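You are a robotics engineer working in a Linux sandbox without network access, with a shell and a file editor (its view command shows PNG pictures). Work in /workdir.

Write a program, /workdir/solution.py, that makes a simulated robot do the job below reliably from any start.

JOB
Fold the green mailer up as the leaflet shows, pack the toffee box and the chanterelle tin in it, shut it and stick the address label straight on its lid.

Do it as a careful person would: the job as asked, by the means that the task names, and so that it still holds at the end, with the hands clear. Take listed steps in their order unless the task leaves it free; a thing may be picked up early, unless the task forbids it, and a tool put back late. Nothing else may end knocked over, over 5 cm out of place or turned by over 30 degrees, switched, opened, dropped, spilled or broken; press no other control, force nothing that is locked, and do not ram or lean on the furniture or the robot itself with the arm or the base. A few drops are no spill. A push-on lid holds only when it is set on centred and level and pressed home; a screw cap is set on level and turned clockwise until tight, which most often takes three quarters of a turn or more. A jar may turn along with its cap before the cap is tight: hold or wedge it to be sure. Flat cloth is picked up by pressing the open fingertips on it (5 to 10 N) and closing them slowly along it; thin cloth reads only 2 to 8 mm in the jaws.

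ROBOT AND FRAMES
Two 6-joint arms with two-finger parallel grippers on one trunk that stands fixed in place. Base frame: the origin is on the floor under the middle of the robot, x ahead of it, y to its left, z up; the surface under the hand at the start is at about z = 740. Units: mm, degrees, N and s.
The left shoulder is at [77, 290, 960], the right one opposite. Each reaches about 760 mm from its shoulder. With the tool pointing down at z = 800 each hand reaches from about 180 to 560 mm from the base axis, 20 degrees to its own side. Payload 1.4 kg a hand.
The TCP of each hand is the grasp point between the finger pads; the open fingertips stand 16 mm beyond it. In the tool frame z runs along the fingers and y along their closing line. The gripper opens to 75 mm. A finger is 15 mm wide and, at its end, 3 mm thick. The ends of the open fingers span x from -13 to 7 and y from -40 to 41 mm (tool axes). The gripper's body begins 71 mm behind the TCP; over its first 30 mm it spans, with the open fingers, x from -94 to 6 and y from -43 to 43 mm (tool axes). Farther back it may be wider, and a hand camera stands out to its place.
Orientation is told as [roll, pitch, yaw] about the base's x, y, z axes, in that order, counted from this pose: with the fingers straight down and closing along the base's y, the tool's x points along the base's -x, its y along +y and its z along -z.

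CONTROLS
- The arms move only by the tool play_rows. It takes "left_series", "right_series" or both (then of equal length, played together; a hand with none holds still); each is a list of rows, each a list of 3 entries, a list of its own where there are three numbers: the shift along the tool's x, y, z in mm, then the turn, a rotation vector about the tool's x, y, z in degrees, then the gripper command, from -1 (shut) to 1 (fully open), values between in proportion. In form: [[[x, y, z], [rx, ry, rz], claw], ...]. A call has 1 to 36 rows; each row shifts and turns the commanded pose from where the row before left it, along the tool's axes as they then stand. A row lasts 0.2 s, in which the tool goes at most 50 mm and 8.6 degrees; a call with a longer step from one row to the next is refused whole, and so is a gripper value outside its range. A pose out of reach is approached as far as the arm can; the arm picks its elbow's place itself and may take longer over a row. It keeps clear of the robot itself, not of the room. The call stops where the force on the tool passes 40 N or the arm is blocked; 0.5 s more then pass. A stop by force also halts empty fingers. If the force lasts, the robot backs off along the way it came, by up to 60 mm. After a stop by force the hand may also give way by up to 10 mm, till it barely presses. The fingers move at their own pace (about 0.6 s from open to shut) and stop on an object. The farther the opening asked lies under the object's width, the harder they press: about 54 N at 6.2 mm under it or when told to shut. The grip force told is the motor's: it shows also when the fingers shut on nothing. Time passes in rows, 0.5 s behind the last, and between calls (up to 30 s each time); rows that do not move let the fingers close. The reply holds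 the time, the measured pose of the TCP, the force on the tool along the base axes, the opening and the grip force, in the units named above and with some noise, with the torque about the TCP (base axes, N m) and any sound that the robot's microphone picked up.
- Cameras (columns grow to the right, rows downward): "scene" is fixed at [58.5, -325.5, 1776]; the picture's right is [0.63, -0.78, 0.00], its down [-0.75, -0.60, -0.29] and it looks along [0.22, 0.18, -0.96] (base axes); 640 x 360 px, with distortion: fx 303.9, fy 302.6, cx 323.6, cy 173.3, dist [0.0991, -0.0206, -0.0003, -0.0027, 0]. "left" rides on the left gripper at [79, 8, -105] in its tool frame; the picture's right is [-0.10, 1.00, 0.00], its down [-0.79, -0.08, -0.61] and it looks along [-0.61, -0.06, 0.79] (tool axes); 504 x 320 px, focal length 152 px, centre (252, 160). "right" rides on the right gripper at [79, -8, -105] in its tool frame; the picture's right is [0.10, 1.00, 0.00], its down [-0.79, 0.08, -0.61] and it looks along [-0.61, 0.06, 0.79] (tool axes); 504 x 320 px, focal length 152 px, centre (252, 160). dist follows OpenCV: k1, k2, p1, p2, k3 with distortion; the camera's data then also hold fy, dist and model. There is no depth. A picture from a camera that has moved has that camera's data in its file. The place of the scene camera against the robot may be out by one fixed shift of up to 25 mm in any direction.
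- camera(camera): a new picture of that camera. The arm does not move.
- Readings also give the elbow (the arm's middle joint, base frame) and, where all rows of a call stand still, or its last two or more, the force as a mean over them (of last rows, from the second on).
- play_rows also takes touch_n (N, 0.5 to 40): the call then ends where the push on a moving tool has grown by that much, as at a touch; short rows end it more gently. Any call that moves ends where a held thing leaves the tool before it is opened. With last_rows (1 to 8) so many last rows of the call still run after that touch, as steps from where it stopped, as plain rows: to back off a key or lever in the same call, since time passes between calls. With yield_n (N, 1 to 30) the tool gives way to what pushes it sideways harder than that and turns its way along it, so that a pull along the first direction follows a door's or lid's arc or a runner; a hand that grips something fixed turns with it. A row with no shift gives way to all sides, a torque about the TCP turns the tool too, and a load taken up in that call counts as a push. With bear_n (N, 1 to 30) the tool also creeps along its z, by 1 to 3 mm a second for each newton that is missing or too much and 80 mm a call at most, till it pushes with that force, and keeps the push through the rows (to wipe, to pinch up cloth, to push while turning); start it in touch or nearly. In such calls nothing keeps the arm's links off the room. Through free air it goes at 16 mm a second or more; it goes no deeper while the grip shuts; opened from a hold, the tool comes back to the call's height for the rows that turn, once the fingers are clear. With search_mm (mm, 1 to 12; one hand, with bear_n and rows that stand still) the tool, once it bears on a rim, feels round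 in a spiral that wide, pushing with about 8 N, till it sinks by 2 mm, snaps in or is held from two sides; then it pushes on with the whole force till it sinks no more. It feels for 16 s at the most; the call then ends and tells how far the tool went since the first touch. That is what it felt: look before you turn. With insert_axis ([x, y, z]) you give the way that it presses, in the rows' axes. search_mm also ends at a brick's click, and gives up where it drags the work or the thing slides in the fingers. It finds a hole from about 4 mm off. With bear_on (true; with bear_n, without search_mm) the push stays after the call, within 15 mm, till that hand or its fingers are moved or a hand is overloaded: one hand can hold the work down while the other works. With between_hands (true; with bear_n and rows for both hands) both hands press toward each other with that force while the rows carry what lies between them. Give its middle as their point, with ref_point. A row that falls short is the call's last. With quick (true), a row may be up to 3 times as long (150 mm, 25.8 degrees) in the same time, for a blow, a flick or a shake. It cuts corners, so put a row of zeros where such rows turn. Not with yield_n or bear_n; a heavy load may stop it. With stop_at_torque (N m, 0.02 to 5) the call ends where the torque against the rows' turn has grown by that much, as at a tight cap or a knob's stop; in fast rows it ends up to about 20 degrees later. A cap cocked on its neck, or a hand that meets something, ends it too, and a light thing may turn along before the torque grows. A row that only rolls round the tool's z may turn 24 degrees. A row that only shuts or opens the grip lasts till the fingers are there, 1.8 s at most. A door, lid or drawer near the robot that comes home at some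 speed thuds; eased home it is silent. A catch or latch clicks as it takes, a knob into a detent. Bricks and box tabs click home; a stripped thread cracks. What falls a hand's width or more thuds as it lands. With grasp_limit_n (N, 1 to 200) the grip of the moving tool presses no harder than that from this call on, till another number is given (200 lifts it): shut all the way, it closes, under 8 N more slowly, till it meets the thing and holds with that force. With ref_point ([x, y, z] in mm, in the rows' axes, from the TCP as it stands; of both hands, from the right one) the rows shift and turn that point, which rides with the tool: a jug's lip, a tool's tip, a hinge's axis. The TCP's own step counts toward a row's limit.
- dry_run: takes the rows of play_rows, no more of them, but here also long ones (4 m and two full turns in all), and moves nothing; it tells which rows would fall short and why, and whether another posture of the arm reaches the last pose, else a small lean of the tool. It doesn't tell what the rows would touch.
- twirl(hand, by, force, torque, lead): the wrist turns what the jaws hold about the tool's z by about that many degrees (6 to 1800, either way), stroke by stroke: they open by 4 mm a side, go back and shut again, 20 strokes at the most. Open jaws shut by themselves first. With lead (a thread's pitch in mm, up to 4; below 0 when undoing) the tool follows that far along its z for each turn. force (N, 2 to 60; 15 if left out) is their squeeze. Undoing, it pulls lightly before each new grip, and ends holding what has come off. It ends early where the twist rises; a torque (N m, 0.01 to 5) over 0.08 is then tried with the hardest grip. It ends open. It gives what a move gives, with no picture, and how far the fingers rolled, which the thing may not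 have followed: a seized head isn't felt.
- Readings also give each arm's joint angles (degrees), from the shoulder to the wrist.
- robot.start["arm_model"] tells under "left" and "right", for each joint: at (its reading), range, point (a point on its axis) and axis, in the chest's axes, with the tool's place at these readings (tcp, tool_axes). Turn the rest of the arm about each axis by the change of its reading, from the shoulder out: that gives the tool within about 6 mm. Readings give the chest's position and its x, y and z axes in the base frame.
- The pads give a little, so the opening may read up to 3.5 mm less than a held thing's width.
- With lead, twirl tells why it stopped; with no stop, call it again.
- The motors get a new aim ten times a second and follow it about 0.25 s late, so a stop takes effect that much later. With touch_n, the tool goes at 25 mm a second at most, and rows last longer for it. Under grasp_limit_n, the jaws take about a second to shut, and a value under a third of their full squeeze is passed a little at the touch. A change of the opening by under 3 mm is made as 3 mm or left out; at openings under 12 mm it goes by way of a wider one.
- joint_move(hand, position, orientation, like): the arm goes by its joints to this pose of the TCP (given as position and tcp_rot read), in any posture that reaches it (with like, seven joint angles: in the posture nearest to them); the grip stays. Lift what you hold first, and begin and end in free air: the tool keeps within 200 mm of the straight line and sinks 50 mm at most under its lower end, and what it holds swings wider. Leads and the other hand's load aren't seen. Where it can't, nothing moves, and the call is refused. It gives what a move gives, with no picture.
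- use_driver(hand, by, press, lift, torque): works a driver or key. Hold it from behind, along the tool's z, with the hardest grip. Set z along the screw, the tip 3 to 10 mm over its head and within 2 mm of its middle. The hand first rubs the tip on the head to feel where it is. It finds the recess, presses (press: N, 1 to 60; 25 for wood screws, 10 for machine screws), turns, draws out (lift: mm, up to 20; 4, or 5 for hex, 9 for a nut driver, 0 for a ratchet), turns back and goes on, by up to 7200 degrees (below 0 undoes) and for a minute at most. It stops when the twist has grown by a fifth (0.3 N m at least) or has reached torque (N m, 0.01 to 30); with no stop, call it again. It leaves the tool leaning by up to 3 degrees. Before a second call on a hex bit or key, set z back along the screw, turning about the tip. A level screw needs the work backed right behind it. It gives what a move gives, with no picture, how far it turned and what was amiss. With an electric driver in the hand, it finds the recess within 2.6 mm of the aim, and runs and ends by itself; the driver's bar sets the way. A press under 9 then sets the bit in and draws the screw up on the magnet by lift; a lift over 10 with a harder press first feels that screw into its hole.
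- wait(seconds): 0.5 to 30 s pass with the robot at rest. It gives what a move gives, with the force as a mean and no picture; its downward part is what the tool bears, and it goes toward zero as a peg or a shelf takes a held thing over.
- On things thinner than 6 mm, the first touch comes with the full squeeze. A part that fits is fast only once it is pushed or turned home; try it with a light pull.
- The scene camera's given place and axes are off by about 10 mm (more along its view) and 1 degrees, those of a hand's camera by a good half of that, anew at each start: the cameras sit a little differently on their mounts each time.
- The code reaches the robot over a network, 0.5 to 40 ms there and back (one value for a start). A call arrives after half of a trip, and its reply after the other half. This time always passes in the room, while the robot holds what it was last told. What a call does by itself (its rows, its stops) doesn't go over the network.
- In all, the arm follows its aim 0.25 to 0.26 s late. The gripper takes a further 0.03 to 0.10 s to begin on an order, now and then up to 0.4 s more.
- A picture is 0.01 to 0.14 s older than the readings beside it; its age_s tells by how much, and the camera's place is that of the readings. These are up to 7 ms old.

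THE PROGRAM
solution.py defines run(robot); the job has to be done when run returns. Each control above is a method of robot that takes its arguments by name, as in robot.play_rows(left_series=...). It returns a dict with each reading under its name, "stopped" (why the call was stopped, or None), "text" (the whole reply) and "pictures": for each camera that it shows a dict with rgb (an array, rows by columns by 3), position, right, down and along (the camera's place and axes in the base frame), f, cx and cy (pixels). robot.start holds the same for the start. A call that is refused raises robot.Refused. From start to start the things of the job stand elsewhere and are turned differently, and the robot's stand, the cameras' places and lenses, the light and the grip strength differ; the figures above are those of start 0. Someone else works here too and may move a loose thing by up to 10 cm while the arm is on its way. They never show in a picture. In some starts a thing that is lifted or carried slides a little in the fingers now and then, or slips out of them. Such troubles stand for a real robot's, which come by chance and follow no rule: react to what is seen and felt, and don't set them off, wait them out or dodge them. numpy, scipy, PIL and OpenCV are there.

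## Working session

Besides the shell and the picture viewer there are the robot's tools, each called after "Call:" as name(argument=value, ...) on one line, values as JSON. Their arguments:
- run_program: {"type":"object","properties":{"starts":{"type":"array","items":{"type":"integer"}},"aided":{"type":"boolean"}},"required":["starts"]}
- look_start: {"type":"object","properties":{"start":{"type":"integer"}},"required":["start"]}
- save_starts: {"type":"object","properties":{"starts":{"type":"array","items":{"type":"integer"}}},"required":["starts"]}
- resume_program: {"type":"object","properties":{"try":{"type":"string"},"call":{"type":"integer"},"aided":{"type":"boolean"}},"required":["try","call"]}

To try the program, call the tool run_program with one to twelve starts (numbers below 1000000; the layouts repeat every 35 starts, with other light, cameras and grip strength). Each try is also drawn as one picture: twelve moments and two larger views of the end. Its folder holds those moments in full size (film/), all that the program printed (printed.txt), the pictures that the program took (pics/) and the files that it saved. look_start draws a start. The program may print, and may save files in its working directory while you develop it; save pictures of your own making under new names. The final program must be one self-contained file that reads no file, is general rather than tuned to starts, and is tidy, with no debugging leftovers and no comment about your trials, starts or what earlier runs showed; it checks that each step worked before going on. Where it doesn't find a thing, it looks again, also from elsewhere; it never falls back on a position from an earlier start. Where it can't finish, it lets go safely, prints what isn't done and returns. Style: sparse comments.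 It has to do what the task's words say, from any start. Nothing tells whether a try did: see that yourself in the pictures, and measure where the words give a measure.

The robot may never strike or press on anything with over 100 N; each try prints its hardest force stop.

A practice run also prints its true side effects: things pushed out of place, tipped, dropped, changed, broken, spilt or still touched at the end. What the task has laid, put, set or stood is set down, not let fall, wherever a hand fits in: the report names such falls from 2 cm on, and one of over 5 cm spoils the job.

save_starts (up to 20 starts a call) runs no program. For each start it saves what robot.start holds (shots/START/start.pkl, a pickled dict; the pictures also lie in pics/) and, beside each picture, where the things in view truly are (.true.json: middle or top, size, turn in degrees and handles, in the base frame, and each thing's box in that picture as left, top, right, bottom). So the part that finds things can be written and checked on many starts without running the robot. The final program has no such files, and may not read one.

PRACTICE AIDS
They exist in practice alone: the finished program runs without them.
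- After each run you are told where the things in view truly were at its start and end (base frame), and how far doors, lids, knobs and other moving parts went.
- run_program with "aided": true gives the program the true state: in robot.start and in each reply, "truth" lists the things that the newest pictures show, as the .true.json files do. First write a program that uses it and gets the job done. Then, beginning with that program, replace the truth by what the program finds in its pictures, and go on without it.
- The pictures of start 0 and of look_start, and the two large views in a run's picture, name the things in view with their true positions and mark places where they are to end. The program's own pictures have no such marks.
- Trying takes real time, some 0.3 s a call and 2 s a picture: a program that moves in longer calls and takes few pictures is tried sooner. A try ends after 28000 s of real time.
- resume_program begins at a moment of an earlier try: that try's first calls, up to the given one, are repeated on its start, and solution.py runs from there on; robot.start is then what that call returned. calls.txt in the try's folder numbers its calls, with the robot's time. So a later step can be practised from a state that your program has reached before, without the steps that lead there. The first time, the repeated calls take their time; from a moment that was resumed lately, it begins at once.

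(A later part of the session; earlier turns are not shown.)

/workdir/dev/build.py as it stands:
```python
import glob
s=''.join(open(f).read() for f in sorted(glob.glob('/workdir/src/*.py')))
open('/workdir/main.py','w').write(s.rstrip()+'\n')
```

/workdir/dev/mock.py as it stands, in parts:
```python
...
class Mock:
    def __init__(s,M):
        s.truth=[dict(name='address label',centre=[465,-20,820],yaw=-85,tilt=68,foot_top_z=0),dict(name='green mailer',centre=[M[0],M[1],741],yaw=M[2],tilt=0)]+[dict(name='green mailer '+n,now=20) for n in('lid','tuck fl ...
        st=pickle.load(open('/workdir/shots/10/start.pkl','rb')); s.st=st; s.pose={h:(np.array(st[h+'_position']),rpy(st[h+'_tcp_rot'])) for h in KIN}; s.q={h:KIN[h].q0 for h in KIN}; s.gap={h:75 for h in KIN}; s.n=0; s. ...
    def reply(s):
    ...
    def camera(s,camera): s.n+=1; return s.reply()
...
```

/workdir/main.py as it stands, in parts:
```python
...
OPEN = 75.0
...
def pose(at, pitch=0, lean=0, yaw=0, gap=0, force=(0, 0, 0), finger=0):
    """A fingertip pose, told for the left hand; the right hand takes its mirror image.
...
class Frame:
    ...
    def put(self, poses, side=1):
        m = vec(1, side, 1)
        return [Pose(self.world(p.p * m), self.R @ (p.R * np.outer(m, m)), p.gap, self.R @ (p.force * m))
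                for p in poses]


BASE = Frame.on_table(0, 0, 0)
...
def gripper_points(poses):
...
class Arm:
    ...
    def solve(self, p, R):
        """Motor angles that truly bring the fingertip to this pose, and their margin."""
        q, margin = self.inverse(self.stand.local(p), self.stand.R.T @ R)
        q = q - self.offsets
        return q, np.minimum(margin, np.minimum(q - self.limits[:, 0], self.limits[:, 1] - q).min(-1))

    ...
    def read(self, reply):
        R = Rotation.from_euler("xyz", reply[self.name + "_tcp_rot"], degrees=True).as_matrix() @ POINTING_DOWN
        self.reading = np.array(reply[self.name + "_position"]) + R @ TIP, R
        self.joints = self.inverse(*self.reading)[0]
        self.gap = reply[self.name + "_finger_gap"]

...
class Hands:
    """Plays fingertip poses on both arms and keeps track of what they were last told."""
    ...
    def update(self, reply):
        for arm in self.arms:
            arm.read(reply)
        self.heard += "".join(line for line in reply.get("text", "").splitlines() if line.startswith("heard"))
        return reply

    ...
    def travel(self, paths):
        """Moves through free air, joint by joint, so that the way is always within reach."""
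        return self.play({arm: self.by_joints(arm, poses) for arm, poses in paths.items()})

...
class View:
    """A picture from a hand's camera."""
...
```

```bash
cd /workdir
sed -i 's/^FINGER_CORNERS = .*/FINGER_CORNERS = np.array([[4.5, -39.8, 0], [4.5, 39.8, 0]])/' src/b_vision.py
python3 dev/build.py
cat > /tmp/t2.py <<'EOF'
exec(open('/workdir/main.py').read())
import pickle,time
np.set_printoptions(precision=1,suppress=True,linewidth=170)
class Rb: pass
r=Rb(); r.start=pickle.load(open(f'/workdir/shots/10/start.pkl','rb')); H=Hands(r)
print(H.left.limits.T)
S=[((300,140,230),0,0,0),((290,300,190),-5,0,0),((420,360,170),0,0,-30),((470,300,160),10,-15,45),((480,230,140),25,10,100),((420,280,130),0,50,90),((330,220,130),5,40,20),((420,130,140),40,10,10),((330,130,150),0,0,50)]
for s in S:
    p=pose(*s,gap=75)
    for a in H.arms:
        P=BASE.put([p],a.side)[0]; q,m=a.solve(P.p,P.R)
        if a.side==1: g=gripper_points([P]); print(s,q,round(m),g.min(0),g.max(0))
EOF
python3 /tmp/t2.py
```

```text
[[-173.   -88.   -11.8  -74.2  -88.  -118. ]
 [ 148.   118.   161.2  101.8   88.   118. ]]
((300, 140, 230), 0, 0, 0) [-29.3  12.1  76.1  91.9  -0.  -29.3] 10 [201.5  78.  970. ] [ 395.5  202.  1186. ]
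((290, 300, 190), -5, 0, 0) [-0.   6.2 93.1 85.6  0.  -0. ] 16 [202.  238.  929.6] [ 394.4  362.  1143.9]
((420, 360, 170), 0, 0, -30) [ 11.7  31.1  63.4  85.5  -0.  -18.3] 16 [323.7 291.7 910. ] [ 531.1  459.9 1126. ]
((470, 300, 160), 10, -15, 45) [-10.8  32.2  66.7  74.1 -16.4  35.2] 28 [360.7 172.8 887.7] [ 566.6  354.  1113.8]
((480, 230, 140), 25, 10, 100) [-14.4  13.8 100.4  39.5   2.8  85. ] 33 [348.9 141.9 862. ] [ 516.6  352.1 1092.6]
((420, 280, 130), 0, 50, 90) [ 14.1  31.3  80.2  84.7  48.  111.3] 7 [358.  273.4 865.8] [ 482.   453.6 1065.9]
((330, 220, 130), 5, 40, 20) [  5.   12.9 105.8  60.5  40.1  24.6] 41 [220.9 189.6 845.3] [ 433.9  376.9 1073.5]
((420, 130, 140), 40, 10, 10) [-28.6   5.7 112.1  22.9 -10.8 -14.7] 49 [250.5  66.8 875.6] [ 456.6  200.9 1093.1]
((330, 130, 150), 0, 0, 50) [-34.4  21.6  81.9  76.5  -0.   15.6] 25 [249.8  19.3 890. ] [ 437.   219.6 1106. ]
```

```bash
cd /workdir; cat > src/e_job.py <<'EOF'
# ----------------------------------------------------------------- the job

SURVEY = [pose(*spec, gap=OPEN) for spec in (
    ((300, 140, 220), 0, 0, 0), ((290, 300, 190), -5, 0, 0), ((420, 360, 170), 0, 0, -30),
    ((470, 300, 160), 10, -15, 45), ((480, 230, 140), 25, 10, 100), ((420, 280, 130), 0, 48, 88),
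    ((330, 220, 130), 5, 40, 20), ((420, 130, 140), 40, 10, 10), ((330, 170, 150), 0, 0, 45))]


class Job:
    def __init__(self, robot):
        self.hands = Hands(robot)
        self.left, self.right = self.hands.arms
        self.mailer, self.folds = None, {}

    def view(self, arm):
        reply = self.hands.update(self.hands.robot.camera(camera=arm.name))
        return View(self.hands, arm, reply["pictures"][arm.name])

    def survey(self):
        views = []
        for p in SURVEY:
            self.hands.travel({arm: BASE.put([p], arm.side) for arm in self.hands.arms})
            views += [self.view(arm) for arm in self.hands.arms]
        return views
EOF
cat > dev/hooks.py <<'EOF'
import pickle,glob,time,os
np.set_printoptions(precision=1,suppress=True,linewidth=170)
class Rec:
    def __init__(s,robot,n=0):
        s.r=robot; s.n=n; s.Refused=robot.Refused; s.log=[]; s.truth={}
        s.start=dict(robot.start); s.note(s.start)
        if 'arm_model' not in s.start: s.start['arm_model']=pickle.load(open('/workdir/shots/10/start.pkl','rb'))['arm_model']
    def note(s,r):
        s.last=r
        s.seen={t['name'].replace('green mailer ',''):t for t in r.get('truth',[])}; s.truth.update(s.seen)
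    def __getattr__(s,name):
        if name.startswith('__'): raise AttributeError(name)
        def call(**kw):
            r=getattr(s.r,name)(**kw); s.n+=1; s.note(r)
            s.log.append((name,kw,r))
            extra=[l for l in r['text'].split('\n') if not l.startswith(('clock','left_','right_','chest','left joints','right joints','stops so far'))]
            if extra and name!='camera': print('  >',s.n,[e[:160] for e in extra])
            return r
        return call
    def save(s): pickle.dump((s.start,s.log),open('rec.pk','wb'))
class Replay:
    Refused=RuntimeError
    def __init__(s,run):
        s.start,s.log=pickle.load(open(run+'/rec.pk','rb')); s.i=0
    def __getattr__(s,name):
        def call(**kw):
            n,k,r=s.log[s.i]; s.i+=1; assert n==name,(n,name,s.i); return r
        return call
EOF
python3 dev/build.py
cat > solution.py <<'EOF'
exec(open('/workdir/main.py').read()); exec(open('/workdir/dev/hooks.py').read())
def run(robot):
    r=Rec(robot); t=time.time(); Job(r).survey(); r.camera(camera='scene'); r.save(); print(time.time()-t)
EOF
df -h /workdir | tail -1
```

```text
/dev/vda        252G  2.1G   80G   3% /
```

Call:
run_program(starts=[0,2,11,16,18,21,27,29], aided=true)

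```text
start 0: the program crashed; ended at 1 s after 2 calls; force stops 0; side effects: none; picture: runs/064_start0/film.png
truly, at the start (base frame, mm): green mailer middle [315.0, -50.0, 741.0], turned -88.0 degrees; toffee box middle [475.0, 174.0, 749.0], turned -153.0 degrees; green mailer inside top [319.0, -50.0, 743.0], turned -88.0 degrees; chanterelle tin middle [362.0, 327.0, 749.0], turned 1.0 degrees; address label middle [268.0, -418.0, 815.0], turned -113.0 degrees; green mailer right outer wall middle [319.0, -174.0, 741.0], turned to -0.0 degrees (shut 90.0, open 0.0); green mailer right wall top middle [320.0, -208.0, 741.0], turned to 0.0 degrees (shut 90.0, open 0.0); green mailer right back ear middle [404.0, -162.0, 741.0], turned to 0.0 degrees (shut 90.0, open 0.0); green mailer right inner wall middle [321.0, -241.0, 741.0], turned to 0.0 degrees (shut 90.0, open 0.0); green mailer left wall top middle [309.0, 108.0, 741.0], turned to 0.0 degrees (shut 90.0, open 0.0); green mailer left inner wall middle [308.0, 141.0, 741.0], turned to 0.0 degrees (shut 90.0, open 0.0); green mailer right front ear middle [233.0, -168.0, 741.0], turned to -0.0 degrees (shut 90.0, open 0.0); green mailer left outer wall middle [310.0, 74.0, 741.0], turned to -0.0 degrees (shut 90.0, open 0.0); green mailer back wall middle [402.0, -47.0, 741.0], turned to -0.0 degrees (shut 90.0, open 0.0); green mailer right lid wing middle [491.0, -149.0, 741.0], turned to 0.0 degrees (shut 90.0, open 0.0); green mailer left back ear middle [396.0, 68.0, 741.0], turned to 0.0 degrees (shut 90.0, open 0.0)
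truly, at the end (base frame, mm): green mailer middle [315.0, -50.0, 741.0], turned -88.0 degrees; toffee box middle [475.0, 174.0, 749.0], turned -153.0 degrees; green mailer inside top [319.0, -50.0, 743.0], turned -88.0 degrees; chanterelle tin middle [362.0, 327.0, 749.0], turned 1.0 degrees; address label middle [268.0, -418.0, 815.0], turned -113.0 degrees; green mailer left inner wall middle [308.0, 141.0, 741.0], turned to 0.0 degrees (shut 90.0, open 0.0); green mailer left wall top middle [309.0, 108.0, 741.0], turned to 0.0 degrees (shut 90.0, open 0.0); green mailer right outer wall middle [319.0, -174.0, 741.0], turned to -0.0 degrees (shut 90.0, open 0.0); green mailer left outer wall middle [310.0, 74.0, 741.0], turned to -0.0 degrees (shut 90.0, open 0.0); green mailer right wall top middle [320.0, -208.0, 741.0], turned to 0.0 degrees (shut 90.0, open 0.0); green mailer right front ear middle [233.0, -168.0, 741.0], turned to -0.0 degrees (shut 90.0, open 0.0); green mailer right inner wall middle [321.0, -241.0, 741.0], turned to 0.0 degrees (shut 90.0, open 0.0); green mailer left front ear middle [225.0, 62.0, 741.0], turned to -0.0 degrees (shut 90.0, open 0.0); green mailer right back ear middle [404.0, -162.0, 741.0], turned to 0.0 degrees (shut 90.0, open 0.0); green mailer front wall middle [228.0, -53.0, 741.0], turned to 0.0 degrees (shut 90.0, open 0.0); green mailer left back ear middle [396.0, 68.0, 741.0], turned to 0.0 degrees (shut 90.0, open 0.0)
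truly, parts that move: green mailer right outer wall turns from 90 (shut) to 0 (open) degrees: -0 at the start, -0 to -0 on the way, -0 at the end; green mailer right wall top turns from 90 (shut) to 0 (open) degrees: 0 at the start, 0 to 0 on the way, 0 at the end; green mailer right back ear turns from 90 (shut) to 0 (open) degrees: 0 at the start, 0 to 0 on the way, 0 at the end; green mailer right inner wall turns from 90 (shut) to 0 (open) degrees: 0 at the start, 0 to 0 on the way, 0 at the end; green mailer left wall top turns from 90 (shut) to 0 (open) degrees: 0 at the start, 0 to 0 on the way, 0 at the end; green mailer left inner wall turns from 90 (shut) to 0 (open) degrees: 0 at the start, 0 to 0 on the way, 0 at the end; green mailer right front ear turns from 90 (shut) to 0 (open) degrees: -0 at the start, -0 to -0 on the way, -0 at the end; green mailer left outer wall turns from 90 (shut) to 0 (open) degrees: -0 at the start, -0 to -0 on the way, -0 at the end
Traceback (most recent call last):
  File "solution.py", line 3, in run
    r=Rec(robot); t=time.time(); Job(r).survey(); r.camera(camera='scene'); r.save(); print(time.time()-t)
                                 ~~~~~~~~~~~~~^^
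  File "<string>", line 643, in survey
  File "<string>", line 636, in view
  File "<string>", line 250, in update
  File "<string>", line 216, in read
KeyError: 'left_tcp_rot'

start 2: the program crashed; ended at 1 s after 2 calls; force stops 0; side effects: none; picture: runs/064_start2/film.png
truly, at the start (base frame, mm): green mailer middle [548.0, -29.0, 741.0], turned 120.0 degrees; toffee box middle [450.0, 341.0, 749.0], turned -72.0 degrees; green mailer inside top [544.0, -31.0, 743.0], turned 120.0 degrees; chanterelle tin middle [338.0, 261.0, 749.0], turned -165.0 degrees; address label middle [485.0, -396.0, 815.0], turned -53.0 degrees; green mailer tuck flap middle [328.0, -158.0, 741.0], turned to -0.0 degrees (shut 90.0, open 0.0); green mailer lid middle [399.0, -116.0, 741.0], turned to -0.0 degrees (shut 90.0, open 0.0); green mailer right lid wing middle [345.0, -26.0, 741.0], turned to 0.0 degrees (shut 90.0, open 0.0); green mailer right inner wall middle [451.0, 136.0, 741.0], turned to 0.0 degrees (shut 90.0, open 0.0); green mailer right wall top middle [468.0, 107.0, 741.0], turned to 0.0 degrees (shut 90.0, open 0.0); green mailer back wall middle [472.0, -73.0, 741.0], turned to -0.0 degrees (shut 90.0, open 0.0); green mailer left lid wing middle [451.0, -207.0, 741.0], turned to 0.0 degrees (shut 90.0, open 0.0); green mailer right back ear middle [416.0, 27.0, 741.0], turned to 0.0 degrees (shut 90.0, open 0.0); green mailer right outer wall middle [485.0, 78.0, 741.0], turned to -0.0 degrees (shut 90.0, open 0.0); green mailer left back ear middle [532.0, -172.0, 741.0], turned to 0.0 degrees (shut 90.0, open 0.0); green mailer right front ear middle [564.0, 113.0, 741.0], turned to -0.0 degrees (shut 90.0, open 0.0)
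truly, at the end (base frame, mm): green mailer middle [548.0, -29.0, 741.0], turned 120.0 degrees; toffee box middle [450.0, 341.0, 749.0], turned -72.0 degrees; green mailer inside top [544.0, -31.0, 743.0], turned 120.0 degrees; chanterelle tin middle [338.0, 261.0, 749.0], turned -165.0 degrees; address label middle [485.0, -396.0, 815.0], turned -53.0 degrees; green mailer tuck flap middle [328.0, -158.0, 741.0], turned to -0.0 degrees (shut 90.0, open 0.0); green mailer lid middle [399.0, -116.0, 741.0], turned to -0.0 degrees (shut 90.0, open 0.0); green mailer right lid wing middle [345.0, -26.0, 741.0], turned to 0.0 degrees (shut 90.0, open 0.0); green mailer right inner wall middle [451.0, 136.0, 741.0], turned to 0.0 degrees (shut 90.0, open 0.0); green mailer right back ear middle [416.0, 27.0, 741.0], turned to 0.0 degrees (shut 90.0, open 0.0); green mailer left lid wing middle [451.0, -207.0, 741.0], turned to 0.0 degrees (shut 90.0, open 0.0); green mailer right wall top middle [468.0, 107.0, 741.0], turned to 0.0 degrees (shut 90.0, open 0.0); green mailer back wall middle [472.0, -73.0, 741.0], turned to -0.0 degrees (shut 90.0, open 0.0); green mailer right outer wall middle [485.0, 78.0, 741.0], turned to -0.0 degrees (shut 90.0, open 0.0); green mailer left back ear middle [532.0, -172.0, 741.0], turned to 0.0 degrees (shut 90.0, open 0.0); green mailer right front ear middle [564.0, 113.0, 741.0], turned to -0.0 degrees (shut 90.0, open 0.0)
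truly, parts that move: green mailer tuck flap turns from 90 (shut) to 0 (open) degrees: -0 at the start, -0 to -0 on the way, -0 at the end; green mailer lid turns from 90 (shut) to 0 (open) degrees: -0 at the start, -0 to -0 on the way, -0 at the end; green mailer right lid wing turns from 90 (shut) to 0 (open) degrees: 0 at the start, 0 to 0 on the way, 0 at the end; green mailer right inner wall turns from 90 (shut) to 0 (open) degrees: 0 at the start, 0 to 0 on the way, 0 at the end; green mailer right wall top turns from 90 (shut) to 0 (open) degrees: 0 at the start, 0 to 0 on the way, 0 at the end; green mailer back wall turns from 90 (shut) to 0 (open) degrees: -0 at the start, -0 to -0 on the way, -0 at the end; green mailer left lid wing turns from 90 (shut) to 0 (open) degrees: 0 at the start, 0 to 0 on the way, 0 at the end; green mailer right back ear turns from 90 (shut) to 0 (open) degrees: 0 at the start, 0 to 0 on the way, 0 at the end
Traceback (most recent call last):
  File "solution.py", line 3, in run
    r=Rec(robot); t=time.time(); Job(r).survey(); r.camera(camera='scene'); r.save(); print(time.time()-t)
                                 ~~~~~~~~~~~~~^^
  File "<string>", line 643, in survey
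  File "<string>", line 636, in view
  File "<string>", line 250, in update
  File "<string>", line 216, in read
KeyError: 'left_tcp_rot'

start 11: the program crashed; ended at 2 s after 2 calls; force stops 0; side effects: none; picture: runs/064_start11/film.png
truly, at the start (base frame, mm): green mailer middle [368.0, -53.0, 741.0], turned -170.0 degrees; toffee box middle [458.0, 122.0, 749.0], turned -166.0 degrees; green mailer inside top [369.0, -57.0, 743.0], turned -170.0 degrees; chanterelle tin middle [310.0, 124.0, 749.0], turned -162.0 degrees; address label middle [299.0, -443.0, 815.0], turned -107.0 degrees; green mailer front wall middle [352.0, 32.0, 741.0], turned to 0.0 degrees (shut 90.0, open 0.0); green mailer lid middle [399.0, -223.0, 741.0], turned to -0.0 degrees (shut 90.0, open 0.0); green mailer right lid wing middle [297.0, -243.0, 741.0], turned to 0.0 degrees (shut 90.0, open 0.0); green mailer tuck flap middle [414.0, -303.0, 741.0], turned to -0.0 degrees (shut 90.0, open 0.0); green mailer back wall middle [384.0, -139.0, 741.0], turned to -0.0 degrees (shut 90.0, open 0.0); green mailer right front ear middle [239.0, 10.0, 741.0], turned to -0.0 degrees (shut 90.0, open 0.0); green mailer right back ear middle [271.0, -158.0, 741.0], turned to 0.0 degrees (shut 90.0, open 0.0); green mailer left front ear middle [465.0, 52.0, 741.0], turned to -0.0 degrees (shut 90.0, open 0.0); green mailer left lid wing middle [502.0, -204.0, 741.0], turned to 0.0 degrees (shut 90.0, open 0.0); green mailer right outer wall middle [246.0, -76.0, 741.0], turned to -0.0 degrees (shut 90.0, open 0.0); label feeder middle [324.0, -451.0, 777.0], turned -107.0 degrees
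truly, at the end (base frame, mm): green mailer middle [368.0, -53.0, 741.0], turned -170.0 degrees; toffee box middle [458.0, 122.0, 749.0], turned -166.0 degrees; green mailer inside top [369.0, -57.0, 743.0], turned -170.0 degrees; chanterelle tin middle [310.0, 124.0, 749.0], turned -162.0 degrees; address label middle [299.0, -443.0, 815.0], turned -107.0 degrees; green mailer right back ear middle [271.0, -158.0, 741.0], turned to 0.0 degrees (shut 90.0, open 0.0); green mailer right outer wall middle [246.0, -76.0, 741.0], turned to -0.0 degrees (shut 90.0, open 0.0); green mailer back wall middle [384.0, -139.0, 741.0], turned to -0.0 degrees (shut 90.0, open 0.0); green mailer right wall top middle [213.0, -82.0, 741.0], turned to -0.0 degrees (shut 90.0, open 0.0); green mailer right lid wing middle [297.0, -243.0, 741.0], turned to 0.0 degrees (shut 90.0, open 0.0); green mailer front wall middle [352.0, 32.0, 741.0], turned to 0.0 degrees (shut 90.0, open 0.0); green mailer lid middle [399.0, -223.0, 741.0], turned to -0.0 degrees (shut 90.0, open 0.0); green mailer right inner wall middle [180.0, -88.0, 741.0], turned to -0.0 degrees (shut 90.0, open 0.0); green mailer right front ear middle [239.0, 10.0, 741.0], turned to -0.0 degrees (shut 90.0, open 0.0); green mailer left front ear middle [465.0, 52.0, 741.0], turned to -0.0 degrees (shut 90.0, open 0.0); green mailer left back ear middle [497.0, -117.0, 741.0], turned to 0.0 degrees (shut 90.0, open 0.0)
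truly, parts that move: green mailer front wall turns from 90 (shut) to 0 (open) degrees: 0 at the start, 0 to 0 on the way, 0 at the end; green mailer lid turns from 90 (shut) to 0 (open) degrees: -0 at the start, -0 to -0 on the way, -0 at the end; green mailer right lid wing turns from 90 (shut) to 0 (open) degrees: 0 at the start, 0 to 0 on the way, 0 at the end; green mailer tuck flap turns from 90 (shut) to 0 (open) degrees: -0 at the start, -0 to -0 on the way, -0 at the end; green mailer back wall turns from 90 (shut) to 0 (open) degrees: -0 at the start, -0 to -0 on the way, -0 at the end; green mailer right front ear turns from 90 (shut) to 0 (open) degrees: -0 at the start, -0 to -0 on the way, -0 at the end; green mailer right back ear turns from 90 (shut) to 0 (open) degrees: 0 at the start, 0 to 0 on the way, 0 at the end; green mailer left front ear turns from 90 (shut) to 0 (open) degrees: -0 at the start, -0 to -0 on the way, -0 at the end
Traceback (most recent call last):
  File "solution.py", line 3, in run
    r=Rec(robot); t=time.time(); Job(r).survey(); r.camera(camera='scene'); r.save(); print(time.time()-t)
                                 ~~~~~~~~~~~~~^^
  File "<string>", line 643, in survey
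  File "<string>", line 636, in view
  File "<string>", line 250, in update
  File "<string>", line 216, in read
KeyError: 'left_tcp_rot'

start 16: the program crashed; ended at 1 s after 2 calls; force stops 0; side effects: none; picture: runs/064_start16/film.png
truly, at the start (base frame, mm): green mailer middle [571.0, 8.0, 741.0], turned 84.0 degrees; toffee box middle [544.0, 350.0, 749.0], turned 96.0 degrees; green mailer inside top [567.0, 9.0, 743.0], turned 84.0 degrees; chanterelle tin middle [412.0, 383.0, 749.0], turned 139.0 degrees; address label middle [437.0, -359.0, 815.0], turned -123.0 degrees; green mailer left lid wing middle [388.0, -79.0, 741.0], turned to 0.0 degrees (shut 90.0, open 0.0); green mailer right lid wing middle [409.0, 129.0, 741.0], turned to 0.0 degrees (shut 90.0, open 0.0); green mailer tuck flap middle [318.0, 33.0, 741.0], turned to -0.0 degrees (shut 90.0, open 0.0); green mailer lid middle [399.0, 25.0, 741.0], turned to -0.0 degrees (shut 90.0, open 0.0); green mailer left back ear middle [474.0, -98.0, 741.0], turned to 0.0 degrees (shut 90.0, open 0.0); green mailer right back ear middle [497.0, 131.0, 741.0], turned to 0.0 degrees (shut 90.0, open 0.0); green mailer back wall middle [484.0, 17.0, 741.0], turned to -0.0 degrees (shut 90.0, open 0.0); green mailer left outer wall middle [559.0, -115.0, 741.0], turned to -0.0 degrees (shut 90.0, open 0.0); green mailer left wall top middle [556.0, -149.0, 741.0], turned to 0.0 degrees (shut 90.0, open 0.0); green mailer right wall top middle [586.0, 165.0, 741.0], turned to 0.0 degrees (shut 90.0, open 0.0); green mailer right inner wall middle [589.0, 199.0, 741.0], turned to 0.0 degrees (shut 90.0, open 0.0)
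truly, at the end (base frame, mm): green mailer middle [571.0, 8.0, 741.0], turned 84.0 degrees; toffee box middle [544.0, 350.0, 749.0], turned 96.0 degrees; green mailer inside top [567.0, 9.0, 743.0], turned 84.0 degrees; chanterelle tin middle [412.0, 383.0, 749.0], turned 139.0 degrees; address label middle [437.0, -359.0, 815.0], turned -123.0 degrees; green mailer right lid wing middle [409.0, 129.0, 741.0], turned to 0.0 degrees (shut 90.0, open 0.0); green mailer left lid wing middle [388.0, -79.0, 741.0], turned to 0.0 degrees (shut 90.0, open 0.0); green mailer tuck flap middle [318.0, 33.0, 741.0], turned to -0.0 degrees (shut 90.0, open 0.0); green mailer lid middle [399.0, 25.0, 741.0], turned to -0.0 degrees (shut 90.0, open 0.0); green mailer left back ear middle [474.0, -98.0, 741.0], turned to 0.0 degrees (shut 90.0, open 0.0); green mailer right back ear middle [497.0, 131.0, 741.0], turned to 0.0 degrees (shut 90.0, open 0.0); green mailer back wall middle [484.0, 17.0, 741.0], turned to -0.0 degrees (shut 90.0, open 0.0); green mailer left wall top middle [556.0, -149.0, 741.0], turned to 0.0 degrees (shut 90.0, open 0.0); green mailer left inner wall middle [552.0, -182.0, 741.0], turned to 0.0 degrees (shut 90.0, open 0.0); label feeder middle [459.0, -373.0, 777.0], turned -123.0 degrees; green mailer left outer wall middle [559.0, -115.0, 741.0], turned to -0.0 degrees (shut 90.0, open 0.0)
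truly, parts that move: green mailer left lid wing turns from 90 (shut) to 0 (open) degrees: 0 at the start, 0 to 0 on the way, 0 at the end; green mailer right lid wing turns from 90 (shut) to 0 (open) degrees: 0 at the start, 0 to 0 on the way, 0 at the end; green mailer tuck flap turns from 90 (shut) to 0 (open) degrees: -0 at the start, -0 to -0 on the way, -0 at the end; green mailer lid turns from 90 (shut) to 0 (open) degrees: -0 at the start, -0 to -0 on the way, -0 at the end; green mailer left back ear turns from 90 (shut) to 0 (open) degrees: 0 at the start, 0 to 0 on the way, 0 at the end; green mailer right back ear turns from 90 (shut) to 0 (open) degrees: 0 at the start, 0 to 0 on the way, 0 at the end; green mailer back wall turns from 90 (shut) to 0 (open) degrees: -0 at the start, -0 to -0 on the way, -0 at the end; green mailer left outer wall turns from 90 (shut) to 0 (open) degrees: -0 at the start, -0 to -0 on the way, -0 at the end
Traceback (most recent call last):
  File "solution.py", line 3, in run
    r=Rec(robot); t=time.time(); Job(r).survey(); r.camera(camera='scene'); r.save(); print(time.time()-t)
                                 ~~~~~~~~~~~~~^^
  File "<string>", line 643, in survey
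  File "<string>", line 636, in view
  File "<string>", line 250, in update
  File "<string>", line 216, in read
KeyError: 'left_tcp_rot'

start 18: the program crashed; ended at 5 s after 2 calls; force stops 0; side effects: none; picture: runs/064_start18/film.png
truly, at the start (base frame, mm): green mailer middle [512.0, 132.0, 741.0], turned 62.0 degrees; toffee box middle [685.0, 481.0, 749.0], turned -49.0 degrees; green mailer inside top [508.0, 134.0, 743.0], turned 62.0 degrees; chanterelle tin middle [531.0, 426.0, 749.0], turned 10.0 degrees; address label middle [614.0, -210.0, 815.0], turned -65.0 degrees; green mailer left back ear middle [383.0, 70.0, 741.0], turned to 0.0 degrees (shut 90.0, open 0.0); green mailer left lid wing middle [310.0, 120.0, 741.0], turned to 0.0 degrees (shut 90.0, open 0.0); green mailer left inner wall middle [423.0, -37.0, 741.0], turned to 0.0 degrees (shut 90.0, open 0.0); green mailer left wall top middle [439.0, -8.0, 741.0], turned to 0.0 degrees (shut 90.0, open 0.0); green mailer left outer wall middle [454.0, 22.0, 741.0], turned to -0.0 degrees (shut 90.0, open 0.0); green mailer lid middle [359.0, 212.0, 741.0], turned to -0.0 degrees (shut 90.0, open 0.0); green mailer back wall middle [435.0, 172.0, 741.0], turned to -0.0 degrees (shut 90.0, open 0.0); green mailer left front ear middle [534.0, -10.0, 741.0], turned to -0.0 degrees (shut 90.0, open 0.0); green mailer tuck flap middle [287.0, 250.0, 741.0], turned to -0.0 degrees (shut 90.0, open 0.0); green mailer front wall middle [589.0, 92.0, 741.0], turned to 0.0 degrees (shut 90.0, open 0.0); green mailer right lid wing middle [407.0, 305.0, 741.0], turned to 0.0 degrees (shut 90.0, open 0.0)
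truly, at the end (base frame, mm): green mailer middle [512.0, 132.0, 741.0], turned 62.0 degrees; toffee box middle [685.0, 481.0, 749.0], turned -49.0 degrees; green mailer inside top [508.0, 134.0, 743.0], turned 62.0 degrees; chanterelle tin middle [531.0, 426.0, 749.0], turned 10.0 degrees; address label middle [614.0, -210.0, 815.0], turned -65.0 degrees; green mailer left lid wing middle [310.0, 120.0, 741.0], turned to 0.0 degrees (shut 90.0, open 0.0); green mailer lid middle [359.0, 212.0, 741.0], turned to -0.0 degrees (shut 90.0, open 0.0); green mailer tuck flap middle [287.0, 250.0, 741.0], turned to -0.0 degrees (shut 90.0, open 0.0); green mailer left back ear middle [383.0, 70.0, 741.0], turned to 0.0 degrees (shut 90.0, open 0.0); green mailer back wall middle [435.0, 172.0, 741.0], turned to -0.0 degrees (shut 90.0, open 0.0); green mailer left inner wall middle [423.0, -37.0, 741.0], turned to 0.0 degrees (shut 90.0, open 0.0); green mailer right lid wing middle [407.0, 305.0, 741.0], turned to 0.0 degrees (shut 90.0, open 0.0); green mailer left wall top middle [439.0, -8.0, 741.0], turned to 0.0 degrees (shut 90.0, open 0.0); green mailer left outer wall middle [454.0, 22.0, 741.0], turned to -0.0 degrees (shut 90.0, open 0.0); green mailer right back ear middle [489.0, 274.0, 741.0], turned to 0.0 degrees (shut 90.0, open 0.0); green mailer left front ear middle [534.0, -10.0, 741.0], turned to -0.0 degrees (shut 90.0, open 0.0)
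truly, parts that move: green mailer left back ear turns from 90 (shut) to 0 (open) degrees: 0 at the start, 0 to 0 on the way, 0 at the end; green mailer left lid wing turns from 90 (shut) to 0 (open) degrees: 0 at the start, 0 to 0 on the way, 0 at the end; green mailer left inner wall turns from 90 (shut) to 0 (open) degrees: 0 at the start, 0 to 0 on the way, 0 at the end; green mailer left wall top turns from 90 (shut) to 0 (open) degrees: 0 at the start, 0 to 0 on the way, 0 at the end; green mailer left outer wall turns from 90 (shut) to 0 (open) degrees: -0 at the start, -0 to -0 on the way, -0 at the end; green mailer lid turns from 90 (shut) to 0 (open) degrees: -0 at the start, -0 to -0 on the way, -0 at the end; green mailer back wall turns from 90 (shut) to 0 (open) degrees: -0 at the start, -0 to -0 on the way, -0 at the end; green mailer left front ear turns from 90 (shut) to 0 (open) degrees: -0 at the start, -0 to -0 on the way, -0 at the end
Traceback (most recent call last):
  File "solution.py", line 3, in run
    r=Rec(robot); t=time.time(); Job(r).survey(); r.camera(camera='scene'); r.save(); print(time.time()-t)
                                 ~~~~~~~~~~~~~^^
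  File "<string>", line 643, in survey
  File "<string>", line 636, in view
  File "<string>", line 250, in update
  File "<string>", line 216, in read
KeyError: 'left_tcp_rot'

start 21: the program crashed; ended at 2 s after 2 calls; force stops 0; side effects: none; picture: runs/064_start21/film.png
truly, at the start (base frame, mm): green mailer middle [396.0, 48.0, 741.0], turned 93.0 degrees; toffee box middle [487.0, 345.0, 749.0], turned 156.0 degrees; green mailer inside top [392.0, 48.0, 743.0], turned 93.0 degrees; chanterelle tin middle [318.0, 368.0, 749.0], turned 52.0 degrees; address label middle [234.0, -234.0, 815.0], turned -96.0 degrees; green mailer left back ear middle [316.0, -71.0, 741.0], turned to 0.0 degrees (shut 90.0, open 0.0); green mailer left lid wing middle [228.0, -66.0, 741.0], turned to 0.0 degrees (shut 90.0, open 0.0); green mailer back wall middle [308.0, 43.0, 741.0], turned to -0.0 degrees (shut 90.0, open 0.0); green mailer lid middle [223.0, 39.0, 741.0], turned to -0.0 degrees (shut 90.0, open 0.0); green mailer left outer wall middle [402.0, -76.0, 741.0], turned to -0.0 degrees (shut 90.0, open 0.0); green mailer left wall top middle [404.0, -110.0, 741.0], turned to 0.0 degrees (shut 90.0, open 0.0); label feeder middle [260.0, -237.0, 777.0], turned -96.0 degrees; green mailer tuck flap middle [142.0, 34.0, 741.0], turned to -0.0 degrees (shut 90.0, open 0.0); green mailer left inner wall middle [406.0, -143.0, 741.0], turned to 0.0 degrees (shut 90.0, open 0.0); green mailer right inner wall middle [385.0, 239.0, 741.0], turned to 0.0 degrees (shut 90.0, open 0.0); green mailer right wall top middle [387.0, 206.0, 741.0], turned to 0.0 degrees (shut 90.0, open 0.0)
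truly, at the end (base frame, mm): green mailer middle [396.0, 48.0, 741.0], turned 93.0 degrees; toffee box middle [487.0, 345.0, 749.0], turned 156.0 degrees; green mailer inside top [392.0, 48.0, 743.0], turned 93.0 degrees; chanterelle tin middle [318.0, 368.0, 749.0], turned 52.0 degrees; address label middle [234.0, -234.0, 815.0], turned -96.0 degrees; label feeder middle [260.0, -237.0, 777.0], turned -96.0 degrees; green mailer right back ear middle [304.0, 158.0, 741.0], turned to 0.0 degrees (shut 90.0, open 0.0); green mailer left back ear middle [316.0, -71.0, 741.0], turned to 0.0 degrees (shut 90.0, open 0.0); green mailer right lid wing middle [217.0, 143.0, 741.0], turned to 0.0 degrees (shut 90.0, open 0.0); green mailer right outer wall middle [389.0, 172.0, 741.0], turned to -0.0 degrees (shut 90.0, open 0.0); green mailer left inner wall middle [406.0, -143.0, 741.0], turned to 0.0 degrees (shut 90.0, open 0.0); green mailer right wall top middle [387.0, 206.0, 741.0], turned to 0.0 degrees (shut 90.0, open 0.0); green mailer left wall top middle [404.0, -110.0, 741.0], turned to 0.0 degrees (shut 90.0, open 0.0); green mailer back wall middle [308.0, 43.0, 741.0], turned to -0.0 degrees (shut 90.0, open 0.0); green mailer left lid wing middle [228.0, -66.0, 741.0], turned to 0.0 degrees (shut 90.0, open 0.0); green mailer left outer wall middle [402.0, -76.0, 741.0], turned to -0.0 degrees (shut 90.0, open 0.0)
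truly, parts that move: green mailer left back ear turns from 90 (shut) to 0 (open) degrees: 0 at the start, 0 to 0 on the way, 0 at the end; green mailer left lid wing turns from 90 (shut) to 0 (open) degrees: 0 at the start, 0 to 0 on the way, 0 at the end; green mailer back wall turns from 90 (shut) to 0 (open) degrees: -0 at the start, -0 to -0 on the way, -0 at the end; green mailer lid turns from 90 (shut) to 0 (open) degrees: -0 at the start, -0 to -0 on the way, -0 at the end; green mailer left outer wall turns from 90 (shut) to 0 (open) degrees: -0 at the start, -0 to -0 on the way, -0 at the end; green mailer left wall top turns from 90 (shut) to 0 (open) degrees: 0 at the start, 0 to 0 on the way, 0 at the end; green mailer tuck flap turns from 90 (shut) to 0 (open) degrees: -0 at the start, -0 to -0 on the way, -0 at the end; green mailer left inner wall turns from 90 (shut) to 0 (open) degrees: 0 at the start, 0 to 0 on the way, 0 at the end
Traceback (most recent call last):
  File "solution.py", line 3, in run
    r=Rec(robot); t=time.time(); Job(r).survey(); r.camera(camera='scene'); r.save(); print(time.time()-t)
                                 ~~~~~~~~~~~~~^^
  File "<string>", line 643, in survey
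  File "<string>", line 636, in view
  File "<string>", line 250, in update
  File "<string>", line 216, in read
KeyError: 'left_tcp_rot'

start 27: the program crashed; ended at 2 s after 2 calls; force stops 0; side effects: none; picture: runs/064_start27/film.png
truly, at the start (base frame, mm): green mailer middle [511.0, 55.0, 741.0], turned 41.0 degrees; toffee box middle [280.0, 425.0, 749.0], turned -58.0 degrees; green mailer inside top [508.0, 58.0, 743.0], turned 41.0 degrees; chanterelle tin middle [380.0, 470.0, 749.0], turned 103.0 degrees; address label middle [398.0, -362.0, 815.0], turned -126.0 degrees; green mailer tuck flap middle [343.0, 246.0, 741.0], turned to -0.0 degrees (shut 90.0, open 0.0); green mailer lid middle [397.0, 184.0, 741.0], turned to -0.0 degrees (shut 90.0, open 0.0); green mailer left lid wing middle [318.0, 116.0, 741.0], turned to 0.0 degrees (shut 90.0, open 0.0); green mailer right lid wing middle [475.0, 254.0, 741.0], turned to 0.0 degrees (shut 90.0, open 0.0); green mailer back wall middle [453.0, 120.0, 741.0], turned to -0.0 degrees (shut 90.0, open 0.0); green mailer left inner wall middle [367.0, -71.0, 741.0], turned to 0.0 degrees (shut 90.0, open 0.0); green mailer left back ear middle [368.0, 43.0, 741.0], turned to 0.0 degrees (shut 90.0, open 0.0); green mailer left wall top middle [392.0, -49.0, 741.0], turned to 0.0 degrees (shut 90.0, open 0.0); green mailer left outer wall middle [418.0, -27.0, 741.0], turned to -0.0 degrees (shut 90.0, open 0.0); green mailer right back ear middle [541.0, 195.0, 741.0], turned to 0.0 degrees (shut 90.0, open 0.0); green mailer left front ear middle [481.0, -85.0, 741.0], turned to -0.0 degrees (shut 90.0, open 0.0)
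truly, at the end (base frame, mm): green mailer middle [511.0, 55.0, 741.0], turned 41.0 degrees; toffee box middle [280.0, 425.0, 749.0], turned -58.0 degrees; green mailer inside top [508.0, 58.0, 743.0], turned 41.0 degrees; chanterelle tin middle [380.0, 470.0, 749.0], turned 103.0 degrees; address label middle [398.0, -362.0, 815.0], turned -126.0 degrees; green mailer left lid wing middle [318.0, 116.0, 741.0], turned to 0.0 degrees (shut 90.0, open 0.0); green mailer left inner wall middle [367.0, -71.0, 741.0], turned to 0.0 degrees (shut 90.0, open 0.0); green mailer lid middle [397.0, 184.0, 741.0], turned to -0.0 degrees (shut 90.0, open 0.0); green mailer tuck flap middle [343.0, 246.0, 741.0], turned to -0.0 degrees (shut 90.0, open 0.0); green mailer left back ear middle [368.0, 43.0, 741.0], turned to 0.0 degrees (shut 90.0, open 0.0); green mailer left wall top middle [392.0, -49.0, 741.0], turned to 0.0 degrees (shut 90.0, open 0.0); green mailer back wall middle [453.0, 120.0, 741.0], turned to -0.0 degrees (shut 90.0, open 0.0); green mailer left outer wall middle [418.0, -27.0, 741.0], turned to -0.0 degrees (shut 90.0, open 0.0); green mailer left front ear middle [481.0, -85.0, 741.0], turned to -0.0 degrees (shut 90.0, open 0.0); green mailer right lid wing middle [475.0, 254.0, 741.0], turned to 0.0 degrees (shut 90.0, open 0.0); label feeder middle [419.0, -377.0, 777.0], turned -126.0 degrees
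truly, parts that move: green mailer tuck flap turns from 90 (shut) to 0 (open) degrees: -0 at the start, -0 to -0 on the way, -0 at the end; green mailer lid turns from 90 (shut) to 0 (open) degrees: -0 at the start, -0 to -0 on the way, -0 at the end; green mailer left lid wing turns from 90 (shut) to 0 (open) degrees: 0 at the start, 0 to 0 on the way, 0 at the end; green mailer right lid wing turns from 90 (shut) to 0 (open) degrees: 0 at the start, 0 to 0 on the way, 0 at the end; green mailer back wall turns from 90 (shut) to 0 (open) degrees: -0 at the start, -0 to -0 on the way, -0 at the end; green mailer left inner wall turns from 90 (shut) to 0 (open) degrees: 0 at the start, 0 to 0 on the way, 0 at the end; green mailer left back ear turns from 90 (shut) to 0 (open) degrees: 0 at the start, 0 to 0 on the way, 0 at the end; green mailer left wall top turns from 90 (shut) to 0 (open) degrees: 0 at the start, 0 to 0 on the way, 0 at the end
Traceback (most recent call last):
  File "solution.py", line 3, in run
    r=Rec(robot); t=time.time(); Job(r).survey(); r.camera(camera='scene'); r.save(); print(time.time()-t)
                                 ~~~~~~~~~~~~~^^
  File "<string>", line 643, in survey
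  File "<string>", line 636, in view
  File "<string>", line 250, in update
  File "<string>", line 216, in read
KeyError: 'left_tcp_rot'

start 29: the program crashed; ended at 3 s after 2 calls; force stops 0; side effects: none; picture: runs/064_start29/film.png
truly, at the start (base frame, mm): green mailer middle [415.0, 198.0, 741.0], turned -130.0 degrees; toffee box middle [543.0, 460.0, 749.0], turned -8.0 degrees; green mailer inside top [418.0, 195.0, 743.0], turned -130.0 degrees; chanterelle tin middle [374.0, 446.0, 749.0], turned -122.0 degrees; address label middle [376.0, -217.0, 815.0], turned -92.0 degrees; green mailer right inner wall middle [292.0, 52.0, 741.0], turned to 0.0 degrees (shut 90.0, open 0.0); green mailer right wall top middle [313.0, 77.0, 741.0], turned to 0.0 degrees (shut 90.0, open 0.0); green mailer right outer wall middle [335.0, 103.0, 741.0], turned to -0.0 degrees (shut 90.0, open 0.0); green mailer front wall middle [348.0, 254.0, 741.0], turned to 0.0 degrees (shut 90.0, open 0.0); green mailer right back ear middle [406.0, 55.0, 741.0], turned to 0.0 degrees (shut 90.0, open 0.0); green mailer right front ear middle [275.0, 165.0, 741.0], turned to -0.0 degrees (shut 90.0, open 0.0); green mailer left front ear middle [423.0, 341.0, 741.0], turned to -0.0 degrees (shut 90.0, open 0.0); green mailer right lid wing middle [480.0, 6.0, 741.0], turned to 0.0 degrees (shut 90.0, open 0.0); green mailer left outer wall middle [495.0, 293.0, 741.0], turned to -0.0 degrees (shut 90.0, open 0.0); label feeder middle [402.0, -218.0, 777.0], turned -92.0 degrees; green mailer left wall top middle [517.0, 319.0, 741.0], turned to 0.0 degrees (shut 90.0, open 0.0)
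truly, at the end (base frame, mm): green mailer middle [415.0, 198.0, 741.0], turned -130.0 degrees; toffee box middle [543.0, 460.0, 749.0], turned -8.0 degrees; green mailer inside top [418.0, 195.0, 743.0], turned -130.0 degrees; chanterelle tin middle [374.0, 446.0, 749.0], turned -122.0 degrees; address label middle [376.0, -217.0, 815.0], turned -92.0 degrees; green mailer right front ear middle [275.0, 165.0, 741.0], turned to -0.0 degrees (shut 90.0, open 0.0); label feeder middle [402.0, -218.0, 777.0], turned -92.0 degrees; green mailer right outer wall middle [335.0, 103.0, 741.0], turned to -0.0 degrees (shut 90.0, open 0.0); green mailer right wall top middle [313.0, 77.0, 741.0], turned to 0.0 degrees (shut 90.0, open 0.0); green mailer right inner wall middle [292.0, 52.0, 741.0], turned to 0.0 degrees (shut 90.0, open 0.0); green mailer front wall middle [348.0, 254.0, 741.0], turned to 0.0 degrees (shut 90.0, open 0.0); green mailer right back ear middle [406.0, 55.0, 741.0], turned to 0.0 degrees (shut 90.0, open 0.0); green mailer back wall middle [481.0, 142.0, 741.0], turned to -0.0 degrees (shut 90.0, open 0.0); green mailer right lid wing middle [480.0, 6.0, 741.0], turned to 0.0 degrees (shut 90.0, open 0.0); green mailer left front ear middle [423.0, 341.0, 741.0], turned to -0.0 degrees (shut 90.0, open 0.0); green mailer left outer wall middle [495.0, 293.0, 741.0], turned to -0.0 degrees (shut 90.0, open 0.0)
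truly, parts that move: green mailer right inner wall turns from 90 (shut) to 0 (open) degrees: 0 at the start, 0 to 0 on the way, 0 at the end; green mailer right wall top turns from 90 (shut) to 0 (open) degrees: 0 at the start, 0 to 0 on the way, 0 at the end; green mailer right outer wall turns from 90 (shut) to 0 (open) degrees: -0 at the start, -0 to -0 on the way, -0 at the end; green mailer front wall turns from 90 (shut) to 0 (open) degrees: 0 at the start, 0 to 0 on the way, 0 at the end; green mailer right back ear turns from 90 (shut) to 0 (open) degrees: 0 at the start, 0 to 0 on the way, 0 at the end; green mailer right front ear turns from 90 (shut) to 0 (open) degrees: -0 at the start, -0 to -0 on the way, -0 at the end; green mailer left front ear turns from 90 (shut) to 0 (open) degrees: -0 at the start, -0 to -0 on the way, -0 at the end; green mailer right lid wing turns from 90 (shut) to 0 (open) degrees: 0 at the start, 0 to 0 on the way, 0 at the end
Traceback (most recent call last):
  File "solution.py", line 3, in run
    r=Rec(robot); t=time.time(); Job(r).survey(); r.camera(camera='scene'); r.save(); print(time.time()-t)
                                 ~~~~~~~~~~~~~^^
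  File "<string>", line 643, in survey
  File "<string>", line 636, in view
  File "<string>", line 250, in update
  File "<string>", line 216, in read
KeyError: 'left_tcp_rot'
```

```bash
cd /workdir; ls runs | tail -8; du -sh runs
```

```text
064_start0
064_start11
064_start16
064_start18
064_start2
064_start21
064_start27
064_start29
614M	runs
```

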